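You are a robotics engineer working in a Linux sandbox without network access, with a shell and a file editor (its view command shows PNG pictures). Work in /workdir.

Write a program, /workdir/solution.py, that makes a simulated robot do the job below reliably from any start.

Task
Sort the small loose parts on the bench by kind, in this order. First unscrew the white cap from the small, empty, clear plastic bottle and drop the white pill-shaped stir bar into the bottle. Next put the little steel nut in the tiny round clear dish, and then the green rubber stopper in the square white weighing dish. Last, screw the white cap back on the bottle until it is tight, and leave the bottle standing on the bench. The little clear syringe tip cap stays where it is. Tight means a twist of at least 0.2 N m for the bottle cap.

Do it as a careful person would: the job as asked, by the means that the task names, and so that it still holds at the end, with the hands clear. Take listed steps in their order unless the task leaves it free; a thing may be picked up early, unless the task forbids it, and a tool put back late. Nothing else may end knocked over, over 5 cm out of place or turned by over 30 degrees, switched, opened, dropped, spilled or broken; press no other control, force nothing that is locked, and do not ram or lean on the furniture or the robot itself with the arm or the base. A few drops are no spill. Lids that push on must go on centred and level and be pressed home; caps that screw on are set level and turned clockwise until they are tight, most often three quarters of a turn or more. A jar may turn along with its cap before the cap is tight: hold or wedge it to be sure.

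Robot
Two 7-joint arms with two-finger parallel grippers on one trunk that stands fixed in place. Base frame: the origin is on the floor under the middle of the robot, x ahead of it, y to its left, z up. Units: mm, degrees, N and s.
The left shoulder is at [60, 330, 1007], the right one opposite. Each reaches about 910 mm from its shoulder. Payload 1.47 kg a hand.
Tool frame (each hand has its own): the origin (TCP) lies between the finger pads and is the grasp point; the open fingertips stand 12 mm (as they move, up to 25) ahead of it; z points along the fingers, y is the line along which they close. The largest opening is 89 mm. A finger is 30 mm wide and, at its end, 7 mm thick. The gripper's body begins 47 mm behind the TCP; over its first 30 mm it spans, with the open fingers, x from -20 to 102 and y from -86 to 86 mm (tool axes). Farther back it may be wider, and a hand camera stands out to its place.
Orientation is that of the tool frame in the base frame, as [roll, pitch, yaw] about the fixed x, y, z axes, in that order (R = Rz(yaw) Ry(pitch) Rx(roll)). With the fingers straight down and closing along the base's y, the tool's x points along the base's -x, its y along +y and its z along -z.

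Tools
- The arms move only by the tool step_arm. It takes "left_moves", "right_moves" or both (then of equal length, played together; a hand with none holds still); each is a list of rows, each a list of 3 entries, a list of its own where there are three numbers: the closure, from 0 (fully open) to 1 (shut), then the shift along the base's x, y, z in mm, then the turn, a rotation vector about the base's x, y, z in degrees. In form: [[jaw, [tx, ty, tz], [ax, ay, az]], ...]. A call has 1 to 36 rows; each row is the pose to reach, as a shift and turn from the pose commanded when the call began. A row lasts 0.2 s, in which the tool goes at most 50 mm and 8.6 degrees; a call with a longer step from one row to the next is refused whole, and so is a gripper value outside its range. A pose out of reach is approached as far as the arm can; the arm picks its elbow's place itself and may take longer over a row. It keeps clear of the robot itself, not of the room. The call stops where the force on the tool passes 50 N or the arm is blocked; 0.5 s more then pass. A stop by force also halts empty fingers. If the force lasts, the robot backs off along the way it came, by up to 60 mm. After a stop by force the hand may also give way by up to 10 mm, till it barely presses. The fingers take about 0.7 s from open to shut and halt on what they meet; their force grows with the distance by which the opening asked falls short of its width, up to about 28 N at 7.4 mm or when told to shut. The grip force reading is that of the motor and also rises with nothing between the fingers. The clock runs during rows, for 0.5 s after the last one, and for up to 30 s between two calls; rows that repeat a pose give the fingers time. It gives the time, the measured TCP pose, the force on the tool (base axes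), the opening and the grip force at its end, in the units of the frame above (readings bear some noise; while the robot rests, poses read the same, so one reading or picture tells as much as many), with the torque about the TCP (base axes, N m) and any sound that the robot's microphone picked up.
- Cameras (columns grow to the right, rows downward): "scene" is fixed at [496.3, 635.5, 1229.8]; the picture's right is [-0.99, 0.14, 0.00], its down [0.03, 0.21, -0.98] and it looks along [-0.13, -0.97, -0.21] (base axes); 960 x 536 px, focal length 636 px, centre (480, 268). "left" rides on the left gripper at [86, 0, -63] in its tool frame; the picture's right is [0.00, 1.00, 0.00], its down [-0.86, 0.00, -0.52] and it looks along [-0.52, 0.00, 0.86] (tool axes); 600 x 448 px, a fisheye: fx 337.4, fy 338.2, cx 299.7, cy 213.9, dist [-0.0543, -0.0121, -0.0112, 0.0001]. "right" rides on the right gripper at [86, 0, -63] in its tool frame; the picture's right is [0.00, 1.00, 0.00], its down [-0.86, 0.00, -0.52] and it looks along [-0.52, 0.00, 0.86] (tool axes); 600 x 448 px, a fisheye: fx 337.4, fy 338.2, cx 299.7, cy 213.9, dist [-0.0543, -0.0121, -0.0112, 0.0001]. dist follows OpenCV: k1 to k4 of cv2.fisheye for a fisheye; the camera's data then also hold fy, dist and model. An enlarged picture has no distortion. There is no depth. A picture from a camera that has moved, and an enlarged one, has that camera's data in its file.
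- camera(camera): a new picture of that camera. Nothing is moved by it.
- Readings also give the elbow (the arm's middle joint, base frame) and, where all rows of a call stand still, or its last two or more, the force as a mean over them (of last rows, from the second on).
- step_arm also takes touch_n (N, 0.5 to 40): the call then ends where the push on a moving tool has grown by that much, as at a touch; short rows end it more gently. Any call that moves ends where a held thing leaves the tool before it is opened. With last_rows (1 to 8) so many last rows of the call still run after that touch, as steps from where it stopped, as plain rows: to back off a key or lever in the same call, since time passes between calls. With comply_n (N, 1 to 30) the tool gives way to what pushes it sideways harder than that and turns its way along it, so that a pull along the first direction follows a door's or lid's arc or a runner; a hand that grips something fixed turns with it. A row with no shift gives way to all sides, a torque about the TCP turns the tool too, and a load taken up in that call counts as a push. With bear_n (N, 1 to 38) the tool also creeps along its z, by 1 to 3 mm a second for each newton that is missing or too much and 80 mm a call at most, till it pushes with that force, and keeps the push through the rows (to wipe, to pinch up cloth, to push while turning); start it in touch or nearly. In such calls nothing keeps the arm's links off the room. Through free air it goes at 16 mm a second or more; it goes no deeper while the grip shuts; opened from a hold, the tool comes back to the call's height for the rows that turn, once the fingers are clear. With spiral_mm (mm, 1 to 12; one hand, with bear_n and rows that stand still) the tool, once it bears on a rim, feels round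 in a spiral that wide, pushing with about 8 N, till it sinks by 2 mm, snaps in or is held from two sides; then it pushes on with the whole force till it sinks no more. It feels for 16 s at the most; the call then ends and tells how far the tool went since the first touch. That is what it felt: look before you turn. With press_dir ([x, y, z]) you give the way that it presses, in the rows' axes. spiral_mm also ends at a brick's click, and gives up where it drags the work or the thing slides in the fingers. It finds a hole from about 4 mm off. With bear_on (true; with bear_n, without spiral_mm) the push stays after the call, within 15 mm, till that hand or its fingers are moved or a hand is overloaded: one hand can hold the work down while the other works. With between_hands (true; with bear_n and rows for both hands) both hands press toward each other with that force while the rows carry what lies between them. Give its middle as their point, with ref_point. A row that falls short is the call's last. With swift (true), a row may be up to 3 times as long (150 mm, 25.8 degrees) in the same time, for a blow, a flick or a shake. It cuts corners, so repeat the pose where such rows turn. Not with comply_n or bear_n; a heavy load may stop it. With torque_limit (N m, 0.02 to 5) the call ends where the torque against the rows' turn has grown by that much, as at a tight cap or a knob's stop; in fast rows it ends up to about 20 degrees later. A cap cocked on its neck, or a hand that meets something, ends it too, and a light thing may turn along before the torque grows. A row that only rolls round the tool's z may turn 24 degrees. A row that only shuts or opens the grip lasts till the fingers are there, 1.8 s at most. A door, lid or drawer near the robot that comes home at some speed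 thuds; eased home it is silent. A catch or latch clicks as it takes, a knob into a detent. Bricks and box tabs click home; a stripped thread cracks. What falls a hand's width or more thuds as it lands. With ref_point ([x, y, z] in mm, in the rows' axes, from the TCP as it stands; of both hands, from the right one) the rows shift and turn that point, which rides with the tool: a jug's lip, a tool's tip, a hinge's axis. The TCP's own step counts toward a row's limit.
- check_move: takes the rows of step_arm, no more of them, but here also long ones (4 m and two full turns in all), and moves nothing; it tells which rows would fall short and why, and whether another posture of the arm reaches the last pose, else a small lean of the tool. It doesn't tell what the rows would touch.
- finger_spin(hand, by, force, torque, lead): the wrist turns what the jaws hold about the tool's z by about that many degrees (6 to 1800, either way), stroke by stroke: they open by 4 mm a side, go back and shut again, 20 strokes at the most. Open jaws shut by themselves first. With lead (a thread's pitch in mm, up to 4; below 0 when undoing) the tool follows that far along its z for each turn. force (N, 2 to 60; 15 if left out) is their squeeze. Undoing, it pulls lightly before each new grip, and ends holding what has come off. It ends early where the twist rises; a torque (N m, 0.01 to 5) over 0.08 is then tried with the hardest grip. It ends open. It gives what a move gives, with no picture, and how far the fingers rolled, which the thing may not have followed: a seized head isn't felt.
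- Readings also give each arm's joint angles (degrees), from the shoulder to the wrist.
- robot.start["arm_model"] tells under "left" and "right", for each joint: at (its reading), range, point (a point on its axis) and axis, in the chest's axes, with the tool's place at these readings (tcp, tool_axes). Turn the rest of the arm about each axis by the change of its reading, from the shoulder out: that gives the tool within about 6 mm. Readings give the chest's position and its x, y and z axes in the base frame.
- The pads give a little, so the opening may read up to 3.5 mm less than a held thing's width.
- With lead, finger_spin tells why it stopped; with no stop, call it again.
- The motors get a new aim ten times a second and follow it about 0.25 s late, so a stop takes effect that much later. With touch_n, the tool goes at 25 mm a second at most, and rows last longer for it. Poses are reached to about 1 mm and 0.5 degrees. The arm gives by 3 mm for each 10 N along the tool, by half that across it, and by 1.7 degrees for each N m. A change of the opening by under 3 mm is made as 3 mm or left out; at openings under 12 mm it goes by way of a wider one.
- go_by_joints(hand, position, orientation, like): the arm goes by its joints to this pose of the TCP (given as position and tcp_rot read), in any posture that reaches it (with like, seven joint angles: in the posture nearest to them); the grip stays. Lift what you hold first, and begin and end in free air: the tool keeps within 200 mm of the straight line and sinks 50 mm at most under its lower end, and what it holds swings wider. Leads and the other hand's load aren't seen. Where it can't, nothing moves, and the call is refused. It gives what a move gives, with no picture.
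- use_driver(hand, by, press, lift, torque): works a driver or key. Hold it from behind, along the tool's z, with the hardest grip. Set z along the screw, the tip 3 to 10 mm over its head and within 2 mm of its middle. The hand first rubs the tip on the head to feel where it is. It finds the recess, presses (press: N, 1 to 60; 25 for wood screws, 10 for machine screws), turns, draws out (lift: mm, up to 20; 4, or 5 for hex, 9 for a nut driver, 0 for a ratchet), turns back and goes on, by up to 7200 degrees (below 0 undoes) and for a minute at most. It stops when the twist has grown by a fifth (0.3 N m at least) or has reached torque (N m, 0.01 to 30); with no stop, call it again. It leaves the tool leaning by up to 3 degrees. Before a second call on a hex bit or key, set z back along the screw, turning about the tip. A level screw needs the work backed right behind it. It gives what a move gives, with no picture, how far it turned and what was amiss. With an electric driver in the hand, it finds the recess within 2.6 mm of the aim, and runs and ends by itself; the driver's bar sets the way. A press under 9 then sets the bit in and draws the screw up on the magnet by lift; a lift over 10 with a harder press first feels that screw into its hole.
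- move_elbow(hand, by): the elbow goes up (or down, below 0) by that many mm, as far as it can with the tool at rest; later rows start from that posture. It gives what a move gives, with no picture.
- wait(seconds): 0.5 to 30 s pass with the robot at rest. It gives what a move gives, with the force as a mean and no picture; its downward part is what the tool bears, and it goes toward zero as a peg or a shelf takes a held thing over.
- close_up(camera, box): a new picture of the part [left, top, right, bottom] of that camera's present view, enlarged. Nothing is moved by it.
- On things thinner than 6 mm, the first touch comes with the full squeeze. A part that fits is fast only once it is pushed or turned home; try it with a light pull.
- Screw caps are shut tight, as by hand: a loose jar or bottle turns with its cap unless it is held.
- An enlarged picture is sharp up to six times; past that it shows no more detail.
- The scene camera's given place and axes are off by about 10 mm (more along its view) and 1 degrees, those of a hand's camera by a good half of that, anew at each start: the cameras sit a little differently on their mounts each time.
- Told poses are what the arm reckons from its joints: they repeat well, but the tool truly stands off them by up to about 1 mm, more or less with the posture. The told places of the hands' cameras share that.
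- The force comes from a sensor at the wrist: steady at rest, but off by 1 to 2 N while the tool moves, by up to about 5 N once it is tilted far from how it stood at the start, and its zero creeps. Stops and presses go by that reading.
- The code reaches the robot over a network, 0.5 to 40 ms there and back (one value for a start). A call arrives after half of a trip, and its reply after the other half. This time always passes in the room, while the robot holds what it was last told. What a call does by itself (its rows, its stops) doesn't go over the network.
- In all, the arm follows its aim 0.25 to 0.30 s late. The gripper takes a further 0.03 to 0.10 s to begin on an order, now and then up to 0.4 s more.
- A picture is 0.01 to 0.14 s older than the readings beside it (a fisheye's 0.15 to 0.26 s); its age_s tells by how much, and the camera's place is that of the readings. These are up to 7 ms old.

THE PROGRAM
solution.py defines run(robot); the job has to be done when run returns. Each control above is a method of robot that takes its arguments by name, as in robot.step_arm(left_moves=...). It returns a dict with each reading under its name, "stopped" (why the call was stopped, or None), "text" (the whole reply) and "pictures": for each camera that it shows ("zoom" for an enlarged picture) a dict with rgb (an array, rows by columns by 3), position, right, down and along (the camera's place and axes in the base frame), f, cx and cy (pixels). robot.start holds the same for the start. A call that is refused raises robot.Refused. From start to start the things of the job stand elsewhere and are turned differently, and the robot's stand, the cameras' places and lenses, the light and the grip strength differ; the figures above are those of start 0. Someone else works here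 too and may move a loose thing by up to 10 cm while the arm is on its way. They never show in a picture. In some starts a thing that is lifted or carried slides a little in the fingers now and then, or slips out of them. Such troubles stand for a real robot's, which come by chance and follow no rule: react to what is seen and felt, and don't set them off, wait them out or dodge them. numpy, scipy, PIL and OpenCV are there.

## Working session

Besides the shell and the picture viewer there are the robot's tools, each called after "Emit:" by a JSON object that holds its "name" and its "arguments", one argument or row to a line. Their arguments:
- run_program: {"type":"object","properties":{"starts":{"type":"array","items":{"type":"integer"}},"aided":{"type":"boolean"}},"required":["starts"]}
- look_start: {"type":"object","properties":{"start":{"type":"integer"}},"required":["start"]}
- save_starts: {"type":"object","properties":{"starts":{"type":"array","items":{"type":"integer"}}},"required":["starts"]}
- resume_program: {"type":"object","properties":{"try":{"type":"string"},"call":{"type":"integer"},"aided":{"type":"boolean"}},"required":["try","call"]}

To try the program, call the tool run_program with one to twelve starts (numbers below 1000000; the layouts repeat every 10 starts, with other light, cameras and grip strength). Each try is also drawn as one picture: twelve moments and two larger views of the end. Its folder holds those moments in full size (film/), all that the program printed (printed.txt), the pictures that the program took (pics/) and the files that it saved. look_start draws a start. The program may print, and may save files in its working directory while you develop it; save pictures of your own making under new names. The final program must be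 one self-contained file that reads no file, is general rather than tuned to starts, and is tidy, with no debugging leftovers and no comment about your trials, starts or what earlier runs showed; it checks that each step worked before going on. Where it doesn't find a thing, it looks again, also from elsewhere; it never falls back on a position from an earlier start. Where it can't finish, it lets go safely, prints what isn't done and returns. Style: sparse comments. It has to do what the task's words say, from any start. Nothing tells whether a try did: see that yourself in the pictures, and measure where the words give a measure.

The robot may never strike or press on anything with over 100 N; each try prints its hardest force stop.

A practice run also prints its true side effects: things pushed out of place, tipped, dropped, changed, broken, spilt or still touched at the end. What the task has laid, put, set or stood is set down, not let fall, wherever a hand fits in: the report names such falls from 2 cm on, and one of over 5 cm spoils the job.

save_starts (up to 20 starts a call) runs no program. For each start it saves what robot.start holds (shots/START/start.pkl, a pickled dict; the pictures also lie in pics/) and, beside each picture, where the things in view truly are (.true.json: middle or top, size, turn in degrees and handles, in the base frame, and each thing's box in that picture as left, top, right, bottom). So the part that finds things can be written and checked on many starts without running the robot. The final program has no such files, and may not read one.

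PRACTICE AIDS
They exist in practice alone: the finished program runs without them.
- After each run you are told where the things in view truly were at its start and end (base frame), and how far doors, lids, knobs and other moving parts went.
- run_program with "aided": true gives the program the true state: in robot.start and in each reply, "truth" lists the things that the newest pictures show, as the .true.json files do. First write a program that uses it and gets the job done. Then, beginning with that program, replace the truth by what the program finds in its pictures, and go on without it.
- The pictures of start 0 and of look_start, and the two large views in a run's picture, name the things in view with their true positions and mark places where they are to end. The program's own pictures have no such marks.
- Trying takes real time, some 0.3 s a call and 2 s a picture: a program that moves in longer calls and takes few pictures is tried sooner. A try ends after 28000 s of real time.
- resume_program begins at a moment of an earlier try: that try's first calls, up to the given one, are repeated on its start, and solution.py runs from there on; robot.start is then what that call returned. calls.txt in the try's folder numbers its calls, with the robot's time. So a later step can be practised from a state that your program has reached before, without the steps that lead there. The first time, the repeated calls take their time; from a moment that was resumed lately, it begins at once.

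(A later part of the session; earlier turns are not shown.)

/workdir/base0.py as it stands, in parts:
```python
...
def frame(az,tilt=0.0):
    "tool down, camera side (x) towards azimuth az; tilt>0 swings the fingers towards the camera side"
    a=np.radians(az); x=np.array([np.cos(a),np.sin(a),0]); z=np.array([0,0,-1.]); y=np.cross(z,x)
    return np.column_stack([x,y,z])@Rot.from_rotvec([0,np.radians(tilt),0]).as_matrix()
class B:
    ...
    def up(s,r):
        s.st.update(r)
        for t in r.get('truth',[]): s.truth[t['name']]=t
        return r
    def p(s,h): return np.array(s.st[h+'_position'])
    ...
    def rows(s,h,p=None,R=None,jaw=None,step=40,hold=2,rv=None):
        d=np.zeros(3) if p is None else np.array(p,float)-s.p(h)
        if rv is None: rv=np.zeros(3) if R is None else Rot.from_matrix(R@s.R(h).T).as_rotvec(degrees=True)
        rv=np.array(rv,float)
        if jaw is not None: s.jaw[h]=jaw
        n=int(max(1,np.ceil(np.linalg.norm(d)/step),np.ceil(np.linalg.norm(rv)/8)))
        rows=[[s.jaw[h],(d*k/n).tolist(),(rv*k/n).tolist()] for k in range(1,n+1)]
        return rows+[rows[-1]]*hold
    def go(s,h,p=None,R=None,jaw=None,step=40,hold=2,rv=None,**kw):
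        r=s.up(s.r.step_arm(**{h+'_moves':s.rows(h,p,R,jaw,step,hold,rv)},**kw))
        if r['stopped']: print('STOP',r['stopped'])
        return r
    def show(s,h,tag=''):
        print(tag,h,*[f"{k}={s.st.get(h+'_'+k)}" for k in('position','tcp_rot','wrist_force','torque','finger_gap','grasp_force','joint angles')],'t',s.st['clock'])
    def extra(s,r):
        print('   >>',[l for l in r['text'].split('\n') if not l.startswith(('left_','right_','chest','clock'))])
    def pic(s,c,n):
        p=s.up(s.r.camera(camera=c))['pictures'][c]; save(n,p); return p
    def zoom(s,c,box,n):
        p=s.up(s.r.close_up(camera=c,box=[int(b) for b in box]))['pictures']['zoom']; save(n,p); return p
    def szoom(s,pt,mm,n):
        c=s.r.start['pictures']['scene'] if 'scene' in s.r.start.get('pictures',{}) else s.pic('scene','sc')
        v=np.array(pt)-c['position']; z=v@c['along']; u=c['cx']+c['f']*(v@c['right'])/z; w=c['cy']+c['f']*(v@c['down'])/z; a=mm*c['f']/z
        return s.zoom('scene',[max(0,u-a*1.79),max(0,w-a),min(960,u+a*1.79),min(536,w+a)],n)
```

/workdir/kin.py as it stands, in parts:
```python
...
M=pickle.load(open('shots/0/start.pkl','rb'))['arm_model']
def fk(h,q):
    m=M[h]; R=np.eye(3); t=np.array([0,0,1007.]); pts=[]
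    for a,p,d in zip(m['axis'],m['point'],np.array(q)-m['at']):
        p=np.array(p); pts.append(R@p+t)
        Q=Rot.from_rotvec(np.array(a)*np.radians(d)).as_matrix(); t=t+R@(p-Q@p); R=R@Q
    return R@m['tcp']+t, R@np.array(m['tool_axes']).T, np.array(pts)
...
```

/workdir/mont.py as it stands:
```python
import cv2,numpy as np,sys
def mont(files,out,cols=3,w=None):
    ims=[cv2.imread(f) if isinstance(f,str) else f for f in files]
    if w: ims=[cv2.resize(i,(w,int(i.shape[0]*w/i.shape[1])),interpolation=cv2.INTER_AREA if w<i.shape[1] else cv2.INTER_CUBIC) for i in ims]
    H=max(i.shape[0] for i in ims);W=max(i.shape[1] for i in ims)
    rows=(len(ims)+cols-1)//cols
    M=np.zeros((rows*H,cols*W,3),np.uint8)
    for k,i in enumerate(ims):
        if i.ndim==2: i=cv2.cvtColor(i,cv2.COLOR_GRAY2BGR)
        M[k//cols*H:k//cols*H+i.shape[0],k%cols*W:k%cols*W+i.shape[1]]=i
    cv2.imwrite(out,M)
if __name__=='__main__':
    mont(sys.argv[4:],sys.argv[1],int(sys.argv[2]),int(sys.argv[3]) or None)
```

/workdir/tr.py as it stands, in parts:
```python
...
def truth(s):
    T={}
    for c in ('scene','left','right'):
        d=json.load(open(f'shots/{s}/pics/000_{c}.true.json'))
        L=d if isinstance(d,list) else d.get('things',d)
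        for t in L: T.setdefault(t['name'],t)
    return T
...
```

```bash
cd /workdir; cat >> base0.py <<'E'
def side(psi,th,up=True):
    a,t=np.radians([psi,th]); z=np.array([np.cos(a)*np.cos(t),np.sin(a)*np.cos(t),-np.sin(t)]); x=np.array([np.cos(a)*np.sin(t),np.sin(a)*np.sin(t),np.cos(t)])*(1 if up else -1)
    return np.column_stack([x,np.cross(z,x),z])
def rpy(R): return Rot.from_matrix(R).as_euler('xyz',degrees=True).tolist()
E
cat base0.py - > solution.py <<'E'
import re
def run(robot):
    b=B(robot)
    W=np.array([470,-100,1000.])
    b.go('right',W+[0,0,118],frame(180),jaw=0.55)
    for up,like,ths,hs in[(True,[39,15,16,137,-153,66,164],(0,10,20),(30,45,60)),(False,[40,10,15,128,-124,41,-38],(10,20,30,40),(40,55))]:
        R=side(-30,ths[0],up)
        try:
            r=b.up(robot.go_by_joints(hand='left',position=(W+[0,0,50]-130*R[:,2]).tolist(),orientation=rpy(R),like=like)); b.show('left','gbj'); b.extra(r)
        except robot.Refused as e: print('refused',e); continue
        b.szoom(W+[-100,0,100],250,f's{int(up)}')
        b.go('right',R=frame(180))
        for az in(180,90,30,-30,-60):
            b.go('right',R=frame(az))
            out=[]
            for th in ths:
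                for hh in hs:
                    R=side(-30,th,up); rv=Rot.from_matrix(R@b.R('left').T).as_rotvec(degrees=True).tolist()
                    t=W+[0,0,hh]-b.p('left')
                    r=robot.check_move(left_moves=[[0,(t-120*R[:,2]).tolist(),rv],[0,t.tolist(),rv]])
                    m=re.findall(r'row (\d): ([^;]*); short by ([\d.]+)',r['text'])
                    out.append(f"th{th}h{hh}:"+('ok' if not m else ','.join(f'{a}/{c}'+('' if 'other arm' in w else w) for a,w,c in m)))
            print('up',up,'az',az,*out)
        b.go('right',R=frame(60))
    b.show('right')
E
```

```text
(no output)
```

Emit:
{"name": "run_program", "arguments": {
  "starts": [0]
}}

```text
start 0: the program ran to its end; ended at 50 s after 104 calls; force stops 0; side effects: none; picture: runs/007_start0/film.png
truly, at the start (base frame, mm): plastic bottle middle [449.0, -271.0, 954.0], turned 160.0 degrees; magnetic stir bar middle [540.0, -90.0, 904.0], turned -4.0 degrees; steel nut middle [561.0, 76.0, 902.0], turned 168.0 degrees; small clear dish middle [500.0, 31.0, 903.0], turned -115.0 degrees; rubber stopper middle [597.0, -102.0, 918.0], turned 109.0 degrees; weighing dish middle [511.0, -171.0, 913.0], turned -82.0 degrees; bottle cap middle [449.0, -271.0, 1002.0], turned 160.0 degrees; tube cap middle [491.0, 310.0, 993.0], turned -110.0 degrees; syringe tip cap middle [540.0, 128.0, 908.0], turned -90.0 degrees; sample tube middle [491.0, 310.0, 948.0], turned -110.0 degrees
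truly, at the end (base frame, mm): plastic bottle middle [449.0, -271.0, 954.0], turned 160.0 degrees; magnetic stir bar middle [540.0, -90.0, 904.0], turned -4.0 degrees; steel nut middle [561.0, 76.0, 902.0], turned 168.0 degrees; small clear dish middle [500.0, 31.0, 903.0], turned -115.0 degrees; rubber stopper middle [597.0, -102.0, 918.0], turned 109.0 degrees; weighing dish middle [511.0, -171.0, 913.0], turned -82.0 degrees; bottle cap middle [449.0, -271.0, 1002.0], turned 160.0 degrees; microtube lid middle [712.0, -197.0, 1009.0], turned to -0.0 degrees (shut 0.0, open 130.0); microtube middle [712.0, -197.0, 989.0], turned -12.0 degrees; microtube lid middle [714.0, -218.0, 1009.0], turned to -0.0 degrees (shut 0.0, open 130.0); syringe tip cap middle [540.0, 128.0, 908.0], turned -90.0 degrees; microtube lid middle [729.0, -196.0, 1009.0], turned to -0.0 degrees (shut 0.0, open 130.0); microtube middle [714.0, -218.0, 989.0], turned -5.0 degrees; microtube lid middle [715.0, -238.0, 1009.0], turned to -0.0 degrees (shut 0.0, open 130.0); microtube middle [729.0, -196.0, 989.0], turned 9.0 degrees; microtube lid middle [731.0, -217.0, 1009.0], turned to -0.0 degrees (shut 0.0, open 130.0)
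truly, parts that move: microtube lid turns from 0 (shut) to 130 (open) degrees: -0 at the start, -0 to -0 on the way, -0 at the end; microtube lid turns from 0 (shut) to 130 (open) degrees: -0 at the start, -0 to -0 on the way, -0 at the end; microtube lid turns from 0 (shut) to 130 (open) degrees: -0 at the start, -0 to -0 on the way, -0 at the end; microtube lid turns from 0 (shut) to 130 (open) degrees: -0 at the start, -0 to -0 on the way, -0 at the end; microtube lid turns from 0 (shut) to 130 (open) degrees: -0 at the start, -0 to -0 on the way, -0 at the end
gbj left position=[357.3, -35.1, 1049.8] tcp_rot=[130.3, -89.9, 19.7] wrist_force=[0.1, 0.3, 0.3] torque=[0.04, 0.09, -0.01] finger_gap=88.9 grasp_force=0.0 joint angles=[59.9, -23.5, 3.8, 157.0, -135.7, 51.9, 151.0] t 8.8
   >> []
up True az 180 th0h30:ok th0h45:ok th0h60:ok th10h30:ok th10h45:ok th10h60:ok th20h30:ok th20h45:ok th20h60:ok
up True az 90 th0h30:ok th0h45:ok th0h60:ok th10h30:ok th10h45:ok th10h60:ok th20h30:ok th20h45:ok th20h60:ok
up True az 30 th0h30:ok th0h45:ok th0h60:ok th10h30:ok th10h45:ok th10h60:ok th20h30:ok th20h45:ok th20h60:ok
up True az -30 th0h30:ok th0h45:ok th0h60:ok th10h30:ok th10h45:ok th10h60:ok th20h30:ok th20h45:ok th20h60:ok
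up True az -60 th0h30:ok th0h45:ok th0h60:ok th10h30:ok th10h45:ok th10h60:ok th20h30:ok th20h45:ok th20h60:ok
gbj left position=[359.2, -35.8, 1072.7] tcp_rot=[-180.0, 80.0, 150.0] wrist_force=[0.2, 0.4, -0.1] torque=[-0.01, 0.04, -0.03] finger_gap=88.9 grasp_force=0.0 joint angles=[38.6, -29.2, 17.6, 149.6, -126.1, 27.5, -37.1] t 29.9
   >> []
up False az 180 th10h40:ok th10h55:ok th20h40:ok th20h55:ok th30h40:ok th30h55:ok th40h40:ok th40h55:ok
up False az 90 th10h40:ok th10h55:ok th20h40:ok th20h55:ok th30h40:ok th30h55:ok th40h40:ok th40h55:ok
up False az 30 th10h40:ok th10h55:ok th20h40:ok th20h55:ok th30h40:ok th30h55:ok th40h40:ok th40h55:ok
up False az -30 th10h40:ok th10h55:ok th20h40:ok th20h55:ok th30h40:ok th30h55:ok th40h40:ok th40h55:ok
up False az -60 th10h40:ok th10h55:ok th20h40:ok th20h55:ok th30h40:ok th30h55:ok th40h40:ok th40h55:ok
 right position=[469.7, -100.1, 1117.8] tcp_rot=[179.8, -0.2, 60.0] wrist_force=[0.1, -0.2, 0.0] torque=[0.02, 0.01, 0.0] finger_gap=39.6 grasp_force=0.0 joint angles=[44.3, -1.1, -14.7, 93.4, -0.4, 87.4, -30.4] t 49.7
```

```bash
cd /workdir; cat > k2.py <<'E'
from kin import *
np.set_printoptions(precision=0,suppress=True,linewidth=200)
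lo,hi=np.array(M['left']['range']).T
def ik2(h,p,R,q0):
    def f(q):
        a,b,_=fk(h,q); m=np.minimum(q-lo,hi-q); return np.r_[a-p,3*Rot.from_matrix(b@R.T).as_rotvec(degrees=True),0.003*(q-q0),0.03*np.maximum(0,25-m)]
    r=least_squares(f,np.clip(q0,lo+6,hi-6),bounds=(lo+1,hi-1)); return r.x,np.linalg.norm(r.fun[:6])
for P in([435,-270],[480,-60],[590,-176],[635,-88]):
  for psi in(15,0,-20,-40,-55,-70,-90):
    o=[]
    for q0 in([55,36,12,104,-140,61,150],[30,36,-12,104,140,61,-150]):
        q,e=ik2('left',np.array(P+[952.]),side(psi,10),np.array(q0,float)); pts=fk('left',q)[2]
        o.append(f"{q} e{e:.0f} el{pts[3]} w{pts[4][2]:.0f}" if e<2 else '-')
    print(P,psi,*o,sep=' | ')
E
python3 k2.py
```

```text
[435, -270] | 15 | [ 65.  59.  26.  62. -99.  99. 119.] e0 el[ 157.   72. 1118.] w1031 | -
[435, -270] | 0 | [  60.   45.   22.   85. -102.   83.  125.] e0 el[ 163.  111. 1180.] w1038 | -
[435, -270] | -20 | [  56.   33.   17.  102. -117.   61.  134.] e0 el[ 160.  154. 1226.] w1047 | [111.  79. -67.  69. 150. -27. -73.] e0 el[   1.   41. 1045.] w973
[435, -270] | -40 | [  51.   27.   13.  108. -144.   42.  149.] e0 el[ 163.  182. 1244.] w1059 | [126.  95. -87.  99. 155.  15. -61.] e0 el[-69.  63. 980.] w958
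[435, -270] | -55 | [   4.   46.   62.  109. -168.   39.  132.] e0 el[ 286.  268. 1191.] w1044 | [126.  90. -87. 109. 169.  38. -82.] e0 el[ -71.   63. 1005.] w985
[435, -270] | -70 | [ -11.   96.   89.  104. -162.   25.   67.] e0 el[356. 333. 974.] w966 | [  77.   28.  -24.  109.  154.   40. -151.] e0 el[ 122.  159. 1243.] w1060
[435, -270] | -90 | [  -1.   81.   73.   80. -150.  -14.   70.] e0 el[ 353.  285. 1039.] w969 | [  50.   30.   -1.  104.  121.   50. -141.] e0 el[ 185.  185. 1235.] w1053
[480, -60] | 15 | [ 53.  23.  15. 117. -94.  81. 138.] e0 el[ 146.  195. 1258.] w1051 | [107.  72. -64.  84. 150. -47. -68.] e0 el[  20.   43. 1073.] w967
[480, -60] | 0 | [  51.   14.   11.  128. -108.   67.  143.] e0 el[ 129.  229. 1278.] w1054 | [122.  77. -74. 105. 150. -22. -65.] e0 el[ -50.   58. 1060.] w963
[480, -60] | -20 | [  31.    7.   22.  137. -137.   52.  153.] e0 el[ 123.  269. 1292.] w1062 | [134.  95. -84. 127. 154.  15. -58.] e0 el[-106.   85.  976.] w955
[480, -60] | -40 | [ -42.   45.   85.  140. -170.   49.  129.] e0 el[ 252.  431. 1211.] w1042 | [134.  93. -87. 139. 171.  47. -80.] e0 el[-105.   83.  987.] w982
[480, -60] | -55 | [ -50.   98.   86.  134. -165.   32.   69.] e0 el[287. 518. 965.] w968 | [ 111.   15.  -73.  140.  156.   51. -152.] e0 el[  74.  226. 1285.] w1061
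[480, -60] | -70 | [ -47.   90.   82.  123. -152.    7.   58.] e0 el[298. 508. 998.] w955 | [  42.    8.  -11.  136.  130.   55. -151.] e0 el[ 135.  276. 1290.] w1060
[480, -60] | -90 | [ -32.   75.   71.   99. -150.  -29.   66.] e0 el[ 329.  442. 1067.] w964 | [  34.   16.  -12.  126.  104.   71. -141.] e0 el[ 176.  266. 1274.] w1053
[590, -176] | 15 | [  49.   50.   19.   76. -101.   81.  122.] e0 el[ 216.  127. 1159.] w1034 | -
[590, -176] | 0 | [  46.   39.   14.   91. -110.   64.  129.] e0 el[ 206.  158. 1201.] w1042 | [ 73.  80. -38.  33. 129. -52. -77.] e0 el[ 176.   56. 1016.] w978
[590, -176] | -20 | [  44.   32.    7.  101. -133.   44.  144.] e0 el[ 200.  187. 1228.] w1055 | [103.  86. -79.  84. 151.  -0. -66.] e0 el[  42.   33. 1018.] w965
[590, -176] | -40 | [  -1.   44.   53.  103. -167.   37.  137.] e0 el[ 287.  292. 1196.] w1049 | [108.  93. -88. 102. 168.  35. -78.] e0 el[ 21.  35. 992.] w979
[590, -176] | -55 | [ -21.   96.   89.   97. -161.   24.   67.] e0 el[351. 383. 976.] w966 | [  60.   32.  -21.  102.  155.   37. -151.] e0 el[ 176.  170. 1230.] w1060
[590, -176] | -70 | [ -14.   84.   76.   80. -151.   -6.   69.] e0 el[ 356.  352. 1028.] w967 | [  42.   33.   -7.  100.  129.   46. -141.] e0 el[ 213.  199. 1226.] w1053
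[590, -176] | -90 | - | [  40.   41.  -14.   89.  108.   67. -128.] e0 el[ 244.  192. 1196.] w1041
[635, -88] | 15 | [  42.   40.   13.   91. -103.   71.  128.] e0 el[ 219.  169. 1200.] w1041 | -
[635, -88] | 0 | [  41.   32.    7.  102. -117.   55.  137.] e0 el[ 205.  194. 1228.] w1049 | [ 90.  79. -69.  72. 150. -23. -73.] e0 el[ 108.   39. 1044.] w972
[635, -88] | -20 | [  27.   28.   15.  107. -147.   41.  151.] e0 el[ 215.  235. 1243.] w1060 | [104.  96. -88. 100. 157.  18. -62.] e0 el[ 42.  34. 976.] w960
[635, -88] | -40 | [ -32.   93.   88.  108. -168.   37.   78.] e0 el[336. 440. 989.] w979 | [  83.   40.  -54.  108.  167.   39. -139.] e0 el[ 127.  123. 1210.] w1051
[635, -88] | -55 | [ -31.   94.   86.   97. -153.   13.   60.] e0 el[337. 436. 984.] w958 | [  39.   28.   -9.  107.  142.   42. -150.] e0 el[ 207.  222. 1242.] w1059
[635, -88] | -70 | [ -20.   80.   71.   76. -150.  -19.   71.] e0 el[ 350.  385. 1043.] w971 | [  36.   31.  -12.  103.  120.   55. -137.] e0 el[ 226.  224. 1230.] w1049
[635, -88] | -90 | - | [  33.   42.  -18.   88.  103.   77. -127.] e0 el[ 265.  218. 1191.] w1040
```

```bash
cd /workdir; cat >> base0.py <<'E'
import warnings; warnings.simplefilter('ignore')
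def T(b,*ns): print('      ',[(b.truth[n]['centre'],b.truth[n]['yaw'],b.truth[n]['tilt']) for n in ns or('plastic bottle','bottle cap')])
def brief(b,h,tag=''): print(tag,h[0],b.st[h+'_position'],b.st[h+'_tcp_rot'][2],'F',b.st[h+'_wrist_force'],'T',b.st[h+'_torque'],'gap',b.st[h+'_finger_gap'],b.st[h+'_grasp_force'],'t',b.st['clock'])
E
cat base0.py - > solution.py <<'E'
def run(robot):
    b=B(robot); t0=time.time()
    c=np.array(b.truth['bottle cap']['centre']); psi=-12; R=side(psi,10); u=np.array([np.cos(np.radians(psi)),np.sin(np.radians(psi)),0])
    b.go('right',[400,-380,1200])
    G=np.array([c[0],c[1],952])-8*u
    r=b.up(robot.go_by_joints(hand='left',position=(G+[0,0,160]).tolist(),orientation=rpy(R),like=[50,30,12,105,-125,55,140])); b.show('left','gbj')
    b.pic('left','h0')
    b.go('left',G+[0,0,30],R); b.go('left',G,R,touch_n=5); b.show('left','down'); b.pic('left','h1')
    b.go('left',jaw=1,hold=5); b.show('left','held'); T(b); b.pic('left','h2')
    b.go('right',[c[0],c[1],1150],frame(90),jaw=0.45); b.go('right',R=frame(psi-30)); b.pic('right','r0')
    b.go('right',[c[0],c[1],1070]); b.pic('right','r1')
    b.go('right',[c[0],c[1],1021],touch_n=5);  b.show('right'); b.szoom([c[0],c[1],1020],150,'s0'); b.pic('left','h3')
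    for k in range(8):
        b.go('right',jaw=1,hold=3); brief(b,'right','grip'); 
        if k==0:
            for a in(2,2,2,2,2,5,5,20,20):
                r=b.go('right',rv=[0,0,a],hold=1); brief(b,'right',' turn'); T(b)
            b.szoom([c[0],c[1],1020],150,'s1')
        else:
            r=b.go('right',rv=[0,0,60],hold=1); brief(b,'right',' turn'); T(b)
        r=b.go('right',b.p('right')+[0,0,4],touch_n=4,hold=0); brief(b,'right',' pull'); T(b)
        if not r['stopped']:
            r=b.go('right',b.p('right')+[0,0,20],touch_n=4,hold=0); brief(b,'right',' pull2'); T(b)
            if not r['stopped']: break
        b.go('right',jaw=0.5,hold=2); b.go('right',rv=[0,0,-60],hold=1)
    b.pic('left','h4'); b.zoom('left',[200,100,400,300],'h5'); b.pic('right','r2')
    b.go('right',b.p('right')+[0,0,60]);b.szoom([c[0],c[1],990],40,'s2')
    print(time.time()-t0)
E
```

```text
(no output)
```

Emit:
{"name": "run_program", "arguments": {
  "starts": [7],
  "aided": true
}}

```text
start 7: the program ran to its end; ended at 80 s after 58 calls; force stops 0; side effects: clear bottle is still touched; clear bottle/cap is still touched; picture: runs/008_start7/film.png
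truly, at the start (base frame, mm): plastic bottle middle [479.0, -129.0, 954.0], turned -168.0 degrees; magnetic stir bar middle [561.0, 181.0, 904.0], turned -129.0 degrees; steel nut middle [494.0, 98.0, 902.0], turned 111.0 degrees; small clear dish middle [523.0, -32.0, 903.0], turned -56.0 degrees; rubber stopper middle [536.0, 42.0, 918.0], turned 129.0 degrees; weighing dish middle [675.0, -142.0, 913.0], turned 106.0 degrees; bottle cap middle [479.0, -129.0, 1002.0], turned -168.0 degrees; tube cap middle [541.0, 310.0, 993.0], turned -110.0 degrees; sample tube middle [541.0, 310.0, 948.0], turned -110.0 degrees; syringe tip cap middle [590.0, 128.0, 908.0], turned -90.0 degrees; glass beaker middle [608.0, 363.0, 945.0], turned -115.0 degrees
truly, at the end (base frame, mm): plastic bottle middle [481.0, -131.0, 972.0], turned -168.0 degrees; magnetic stir bar middle [561.0, 181.0, 904.0], turned -129.0 degrees; steel nut middle [494.0, 98.0, 902.0], turned 111.0 degrees; small clear dish middle [523.0, -32.0, 903.0], turned -56.0 degrees; rubber stopper middle [536.0, 42.0, 918.0], turned 129.0 degrees; weighing dish middle [675.0, -142.0, 913.0], turned 106.0 degrees; bottle cap middle [480.0, -128.0, 1105.0], turned 131.0 degrees; syringe tip cap middle [590.0, 128.0, 908.0], turned -90.0 degrees; microtube middle [762.0, -198.0, 989.0], turned -12.0 degrees; microtube lid middle [762.0, -198.0, 1009.0], turned to -0.0 degrees (shut 0.0, open 130.0); microtube middle [763.0, -218.0, 989.0], turned -5.0 degrees; microtube lid middle [763.0, -218.0, 1009.0], turned to -0.0 degrees (shut 0.0, open 130.0); microtube middle [765.0, -238.0, 989.0], turned 2.0 degrees; microtube lid middle [765.0, -238.0, 1009.0], turned to -0.0 degrees (shut 0.0, open 130.0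); microtube middle [779.0, -197.0, 989.0], turned 9.0 degrees; microtube lid middle [779.0, -197.0, 1009.0], turned to -0.0 degrees (shut 0.0, open 130.0)
truly, parts that move: tweezers arm turns from 0 (shut) to 3 (open) degrees: -0 at the start, -0 to -0 on the way, -0 at the end; z key slides from 0 (shut) to 1 (open) mm: -0 at the start, -0 to -0 on the way, -0 at the end; microtube lid turns from 0 (shut) to 130 (open) degrees: -0 at the start, -0 to -0 on the way, -0 at the end; s key slides from 0 (shut) to 1 (open) mm: -0 at the start, -0 to -0 on the way, -0 at the end; microtube lid turns from 0 (shut) to 130 (open) degrees: -0 at the start, -0 to -0 on the way, -0 at the end; microtube lid turns from 0 (shut) to 130 (open) degrees: -0 at the start, -0 to -0 on the way, -0 at the end; microtube lid turns from 0 (shut) to 130 (open) degrees: -0 at the start, -0 to -0 on the way, -0 at the end; microtube lid turns from 0 (shut) to 130 (open) degrees: -0 at the start, -0 to -0 on the way, -0 at the end
ar along as the tool got
 pull2 r [478.5, -129.8, 1031.6] 17.7 F [-0.3, -1.8, 0.4] T [-0.15, 0.06, 0.03] gap 32.8 28.4 t 49.0
       [([480.0, -130.0, 963.0], -168.0, 1), ([480.0, -129.0, 1011.0], -49.0, 1)]
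grip r [478.7, -128.6, 1032.0] -41.9 F [0.4, 0.8, 0.2] T [0.03, -0.06, -0.01] gap 32.8 27.8 t 54.3
 turn r [478.8, -129.5, 1032.4] 18.1 F [-1.0, -2.3, 1.7] T [-0.3, 0.06, -0.03] gap 32.8 28.2 t 56.7
       [([481.0, -129.0, 962.0], -168.0, 1), ([480.0, -129.0, 1011.0], 11.0, 1)]
 pull r [478.8, -129.6, 1034.5] 18.0 F [-0.2, -3.1, -1.2] T [-0.29, -0.06, -0.01] gap 32.8 28.2 t 57.5
       [([480.0, -130.0, 964.0], -168.0, 1), ([480.0, -129.0, 1013.0], 11.0, 1)]
STOP stopped in row 1 (right hand): the force on the tool changed by as much as was asked; the commanded pose now lies on the row's line, as far along as the tool got
 pull2 r [479.1, -129.5, 1038.7] 18.1 F [1.4, -1.4, 2.1] T [-0.07, -0.13, 0.02] gap 33.9 0.2 t 58.6
       [([480.0, -131.0, 967.0], -169.0, 1), ([479.0, -130.0, 1016.0], 11.0, 1)]
grip r [478.6, -128.5, 1037.5] -41.9 F [0.0, 0.0, 0.0] T [0.0, 0.0, -0.01] gap 32.8 27.6 t 64.1
 turn r [478.7, -129.6, 1037.6] 18.0 F [-0.7, -2.7, 0.6] T [-0.31, 0.08, -0.05] gap 32.8 28.3 t 66.4
       [([481.0, -130.0, 967.0], -168.0, 1), ([480.0, -129.0, 1017.0], 71.0, 1)]
 pull r [478.6, -129.8, 1039.8] 18.0 F [-0.5, -2.5, -2.2] T [-0.3, 0.01, -0.04] gap 32.8 27.8 t 67.2
       [([481.0, -130.0, 969.0], -168.0, 1), ([480.0, -130.0, 1019.0], 71.0, 1)]
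STOP stopped in row 1 (right hand): the force on the tool changed by as much as was asked; the commanded pose now lies on the row's line, as far along as the tool got
 pull2 r [478.1, -130.8, 1042.6] 18.1 F [-0.7, -1.9, -0.8] T [-0.19, 0.01, 0.0] gap 32.8 27.7 t 68.3
       [([481.0, -131.0, 972.0], -168.0, 1), ([480.0, -130.0, 1022.0], 71.0, 1)]
grip r [478.8, -129.1, 1043.1] -42.0 F [-0.5, -0.7, 0.3] T [-0.02, 0.0, -0.01] gap 32.8 27.2 t 73.6
 turn r [478.5, -129.6, 1043.3] 18.1 F [-0.9, -3.2, 1.4] T [-0.06, 0.03, -0.02] gap 32.8 27.7 t 76.0
       [([481.0, -130.0, 971.0], -168.0, 2), ([480.0, -129.0, 1022.0], 132.0, 1)]
 pull r [478.7, -130.0, 1045.5] 18.1 F [-1.0, -3.0, -0.5] T [-0.07, 0.02, -0.01] gap 32.8 27.9 t 76.8
       [([481.0, -131.0, 973.0], -168.0, 2), ([480.0, -129.0, 1024.0], 132.0, 1)]
 pull2 r [478.4, -128.4, 1066.4] 18.0 F [-0.1, -0.2, -0.3] T [0.03, -0.01, -0.01] gap 32.8 27.5 t 78.1
       [([480.0, -132.0, 972.0], -168.0, 1), ([480.0, -128.0, 1045.0], 131.0, 2)]
167.71321177482605
```

```bash
cd /workdir; R=$(ls -d runs/*|tail -1); cut -c1-200 $R/printed.txt | sed 's/the commanded pose.*//'|head -50;  python3 mont.py v/a.png 4 480 $R/{h0,h1,h2,h3,h4,h5,r0,r1,r2,s0,s1,s2}.png
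```

```text
gbj left position=[471.0, -126.9, 1112.2] tcp_rot=[179.7, -80.2, -11.9] wrist_force=[0.3, -0.6, -0.1] torque=[0.03, 0.01, 0.07] finger_gap=88.8 grasp_force=0.0 joint angles=[56.1, 1.4, 4.6, 118.8, -10
down left position=[471.7, -126.9, 952.4] tcp_rot=[179.8, -80.0, -12.0] wrist_force=[0.1, -0.6, -0.1] torque=[0.03, -0.01, 0.08] finger_gap=88.8 grasp_force=0.1 joint angles=[56.4, 17.0, 6.1, 123.7, -
held left position=[471.6, -126.9, 952.6] tcp_rot=[179.8, -80.0, -12.0] wrist_force=[0.1, -0.7, -0.1] torque=[0.03, -0.02, 0.1] finger_gap=58.8 grasp_force=27.3 joint angles=[56.4, 17.0, 6.1, 123.7, -
       [([480.0, -128.0, 955.0], -168.0, 0), ([480.0, -128.0, 1002.0], -168.0, 0)]
 right position=[478.4, -129.0, 1021.3] tcp_rot=[-179.9, 0.1, -41.8] wrist_force=[0.0, 0.0, 0.4] torque=[0.0, 0.0, 0.0] finger_gap=48.7 grasp_force=0.1 joint angles=[44.8, -2.9, -18.7, 111.1, -0.9, 71
grip r [479.2, -128.6, 1021.4] -42.1 F [0.6, 1.0, 2.3] T [0.04, -0.06, -0.04] gap 32.8 28.2 t 28.2
 turn r [479.4, -128.2, 1021.5] -40.7 F [0.7, 1.8, 0.5] T [0.15, -0.12, -0.36] gap 32.8 28.0 t 29.1
       [([480.0, -129.0, 955.0], -168.0, 0), ([480.0, -128.0, 1002.0], -167.0, 0)]
 turn r [479.2, -128.6, 1021.5] -38.6 F [1.0, 2.4, 2.0] T [0.08, -0.05, -0.37] gap 32.8 28.4 t 30.1
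       [([479.0, -129.0, 954.0], -168.0, 0), ([479.0, -129.0, 1002.0], -165.0, 0)]
 turn r [479.4, -128.2, 1021.5] -36.6 F [0.2, 1.4, 2.8] T [0.18, -0.08, -0.36] gap 32.8 28.0 t 31.1
       [([480.0, -128.0, 955.0], -168.0, 0), ([480.0, -128.0, 1002.0], -163.0, 0)]
 turn r [479.2, -128.6, 1021.5] -34.6 F [1.1, 2.4, 2.4] T [0.08, -0.02, -0.35] gap 32.8 27.8 t 32.0
       [([480.0, -129.0, 954.0], -168.0, 0), ([480.0, -129.0, 1002.0], -161.0, 0)]
 turn r [479.4, -128.2, 1021.6] -32.4 F [0.3, 1.4, 2.7] T [0.16, -0.07, -0.32] gap 32.8 28.5 t 33.0
       [([480.0, -128.0, 955.0], -168.0, 0), ([480.0, -128.0, 1002.0], -159.0, 0)]
 turn r [479.1, -128.7, 1021.6] -27.4 F [0.9, 2.2, 2.7] T [0.06, -0.05, -0.25] gap 32.8 27.5 t 33.9
       [([480.0, -129.0, 954.0], -168.0, 0), ([480.0, -129.0, 1002.0], -154.0, 0)]
 turn r [479.2, -128.6, 1021.6] -22.1 F [0.1, 1.1, 3.0] T [0.07, -0.04, -0.17] gap 32.8 28.1 t 34.9
       [([480.0, -129.0, 954.0], -168.0, 0), ([480.0, -129.0, 1002.0], -148.0, 0)]
 turn r [479.3, -128.7, 1021.9] -2.1 F [0.1, 0.8, 3.0] T [0.03, -0.02, -0.04] gap 32.8 28.2 t 36.3
       [([480.0, -129.0, 954.0], -168.0, 0), ([480.0, -128.0, 1002.0], -128.0, 0)]
 turn r [478.8, -128.9, 1022.1] 17.9 F [1.4, 0.5, 2.9] T [0.0, -0.06, -0.04] gap 32.8 27.4 t 37.6
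       [([479.0, -129.0, 954.0], -168.0, 0), ([479.0, -128.0, 1002.0], -108.0, 0)]
 pull r [478.9, -129.2, 1023.7] 17.9 F [1.2, 0.6, -2.9] T [-0.01, -0.11, -0.01] gap 32.8 27.4 t 38.4
       [([479.0, -129.0, 956.0], -168.0, 0), ([479.0, -129.0, 1004.0], -108.0, 0)]
STOP stopped in row 1 (right hand): the force on the tool changed by as much as was asked; 
 pull2 r [479.1, -129.5, 1026.7] 17.9 F [0.3, -0.6, -1.8] T [-0.05, -0.03, 0.01] gap 32.8 27.6 t 39.5
       [([480.0, -129.0, 959.0], -168.0, 0), ([480.0, -129.0, 1007.0], -108.0, 0)]
grip r [478.6, -128.2, 1026.9] -42.1 F [-0.2, -0.1, 0.1] T [0.01, -0.03, -0.02] gap 32.8 28.1 t 44.8
 turn r [479.0, -128.8, 1026.9] 17.8 F [-1.2, -2.1, 1.7] T [-0.13, 0.05, -0.04] gap 32.8 28.0 t 47.2
       [([480.0, -129.0, 958.0], -168.0, 0), ([480.0, -129.0, 1006.0], -49.0, 0)]
 pull r [478.9, -129.5, 1029.2] 17.8 F [-1.1, -2.6, -1.9] T [-0.16, -0.04, -0.01] gap 32.8 27.9 t 48.0
       [([480.0, -129.0, 960.0], -168.0, 1), ([480.0, -129.0, 1009.0], -49.0, 1)]
STOP stopped in row 1 (right hand): the force on the tool changed by as much as was asked; 
 pull2 r [478.5, -129.8, 1031.6] 17.7 F [-0.3, -1.8, 0.4] T [-0.15, 0.06, 0.03] gap 32.8 28.4 t 49.0
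       [([480.0, -130.0, 963.0], -168.0, 1), ([480.0, -129.0, 1011.0], -49.0, 1)]
grip r [478.7, -128.6, 1032.0] -41.9 F [0.4, 0.8, 0.2] T [0.03, -0.06, -0.01] gap 32.8 27.8 t 54.3
 turn r [478.8, -129.5, 1032.4] 18.1 F [-1.0, -2.3, 1.7] T [-0.3, 0.06, -0.03] gap 32.8 28.2 t 56.7
       [([481.0, -129.0, 962.0], -168.0, 1), ([480.0, -129.0, 1011.0], 11.0, 1)]
 pull r [478.8, -129.6, 1034.5] 18.0 F [-0.2, -3.1, -1.2] T [-0.29, -0.06, -0.01] gap 32.8 28.2 t 57.5
       [([480.0, -130.0, 964.0], -168.0, 1), ([480.0, -129.0, 1013.0], 11.0, 1)]
STOP stopped in row 1 (right hand): the force on the tool changed by as much as was asked; 
 pull2 r [479.1, -129.5, 1038.7] 18.1 F [1.4, -1.4, 2.1] T [-0.07, -0.13, 0.02] gap 33.9 0.2 t 58.6
       [([480.0, -131.0, 967.0], -169.0, 1), ([479.0, -130.0, 1016.0], 11.0, 1)]
grip r [478.6, -128.5, 1037.5] -41.9 F [0.0, 0.0, 0.0] T [0.0, 0.0, -0.01] gap 32.8 27.6 t 64.1
 turn r [478.7, -129.6, 1037.6] 18.0 F [-0.7, -2.7, 0.6] T [-0.31, 0.08, -0.05] gap 32.8 28.3 t 66.4
       [([481.0, -130.0, 967.0], -168.0, 1), ([480.0, -129.0, 1017.0], 71.0, 1)]
 pull r [478.6, -129.8, 1039.8] 18.0 F [-0.5, -2.5, -2.2] T [-0.3, 0.01, -0.04] gap 32.8 27.8 t 67.2
       [([481.0, -130.0, 969.0], -168.0, 1), ([480.0, -130.0, 1019.0], 71.0, 1)]
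```

View /workdir/v/a.png

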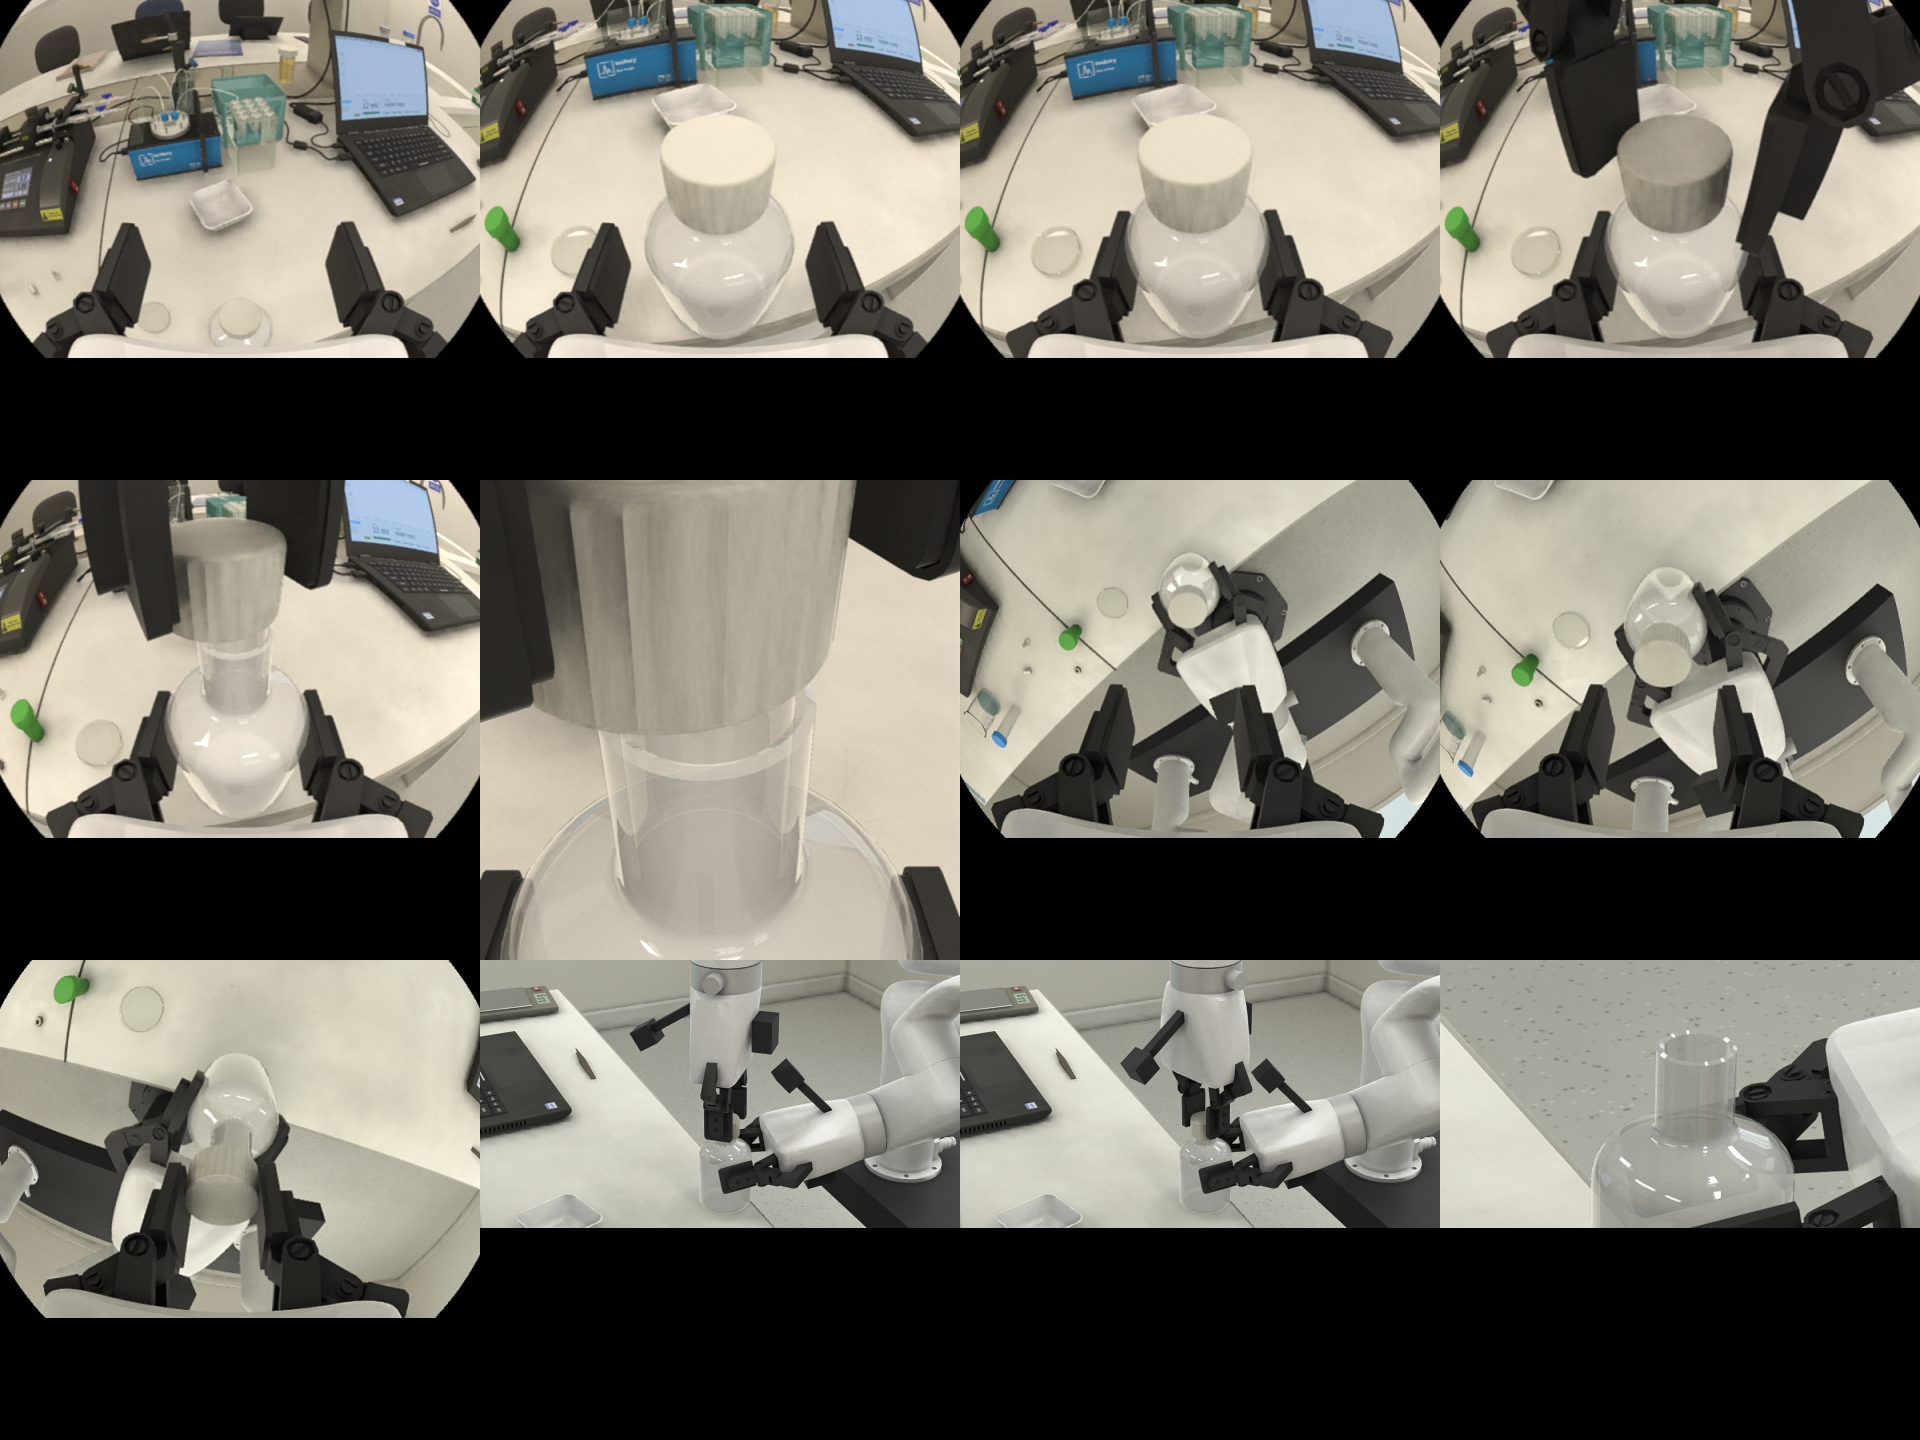

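```bash
cd /workdir
cat >> base0.py <<'E'
def fish(c,xy):
    x,y=np.array(xy,float).T; r=np.hypot(x,y)+1e-9; t=np.arctan(r); k=c['dist']; t2=t*t
    s=t*(1+t2*(k[0]+t2*(k[1]+t2*(k[2]+t2*k[3]))))/r
    return np.stack([c['cx']+c['f']*x*s,c['cy']+c['fy']*y*s],-1)
def nbox(c,x0,y0,half):
    uv=fish(c,[[x0+a*half,y0+b*half] for a in(-1,1) for b in(-1,1)])
    return [max(0,uv[:2,0].max()),max(0,uv[[0,2],1].max()),min(600,uv[2:,0].min()),min(448,uv[[1,3],1].min())]
E
cat base0.py - > solution.py <<'E'
SH={'left':np.array([60,330.]),'right':np.array([60,-330.])}
def run(robot):
    b=B(robot); t0=time.time(); C=robot.start['pictures']['left']; log=[]
    def snap(h,kind,x0,y0,half,name=''):
        n=f'd{len(log):02d}'; p=b.zoom(h,nbox(C,x0,y0,half),n)
        log.append(dict(n=n,h=h,kind=kind,name=name,p=b.p(h),R=b.R(h),gap=b.st[h+'_finger_gap'],truth=dict(b.truth)))
    def both(pl,Rl,pr,Rr,rvl=None,rvr=None):
        L=b.rows('left',pl,Rl,rv=rvl,step=48); Q=b.rows('right',pr,Rr,rv=rvr,step=48); n=max(len(L),len(Q))
        r=b.up(robot.step_arm(left_moves=L+[L[-1]]*(n-len(L)),right_moves=Q+[Q[-1]]*(n-len(Q))))
        if r['stopped']: print('STOP',r['stopped'])
    both([500,110,1120],frame(180),[500,-330,1120],frame(180))
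    for h in SH: snap(h,'obl',0,-0.1,0.62)
    both([500,340,1120],frame(180),[500,-110,1120],frame(180))
    for h in SH: snap(h,'obl',0,-0.1,0.62)
    both([520,350,1110],None,[520,-110,1110],None,[0,0,180],[0,0,-180])
    both([520,350,1110],frame(0,25),[520,-110,1110],frame(0,25))
    for h in SH: snap(h,'top',0,-0.02,0.62)
    both([520,120,1110],frame(0,25),[520,-330,1110],frame(0,25))
    for h in SH: snap(h,'top',0,-0.02,0.62)
    both([450,330,1110],frame(270),[450,-330,1110],frame(90))
    for h in SH: snap(h,'fing',0,0.25,0.6)
    for name in('bottle cap','magnetic stir bar','steel nut','small clear dish','rubber stopper','weighing dish'):
        if name not in b.truth: continue
        c=np.array(b.truth[name]['centre']); h='left' if c[1]>20 or name=='magnetic stir bar' and c[1]>-50 else 'right'; o='right' if h=='left' else 'left'
        if abs(b.p(o)[1])<300: b.go(o,[450,SH[o][1],1110])
        d=c[:2]-SH[h]; az=np.degrees(np.arctan2(d[1],d[0])); n=np.linalg.norm(d)
        az=az+(290 if h=='left' else 70)
        xy=SH[h]+d*min(1,610/n)
        b.go(h,[*xy,1110 if name=='bottle cap' else 1080],frame(az),jaw=0.45,step=48); snap(h,'high',0,-0.1,0.55,name)
        if name=='bottle cap': b.go(h,[*(SH[h]+d*min(1,630/n)),1065]); snap(h,'low',0,0.1,0.35,name)
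        else: b.go(h,[*(SH[h]+d*min(1,670/n)),985]); snap(h,'low',0,0,0.35,name); b.go(h,[*xy,1080],step=48,hold=0)
    pickle.dump(log,open('log.pkl','wb')); print(time.time()-t0)
E
```

```text
(no output)
```

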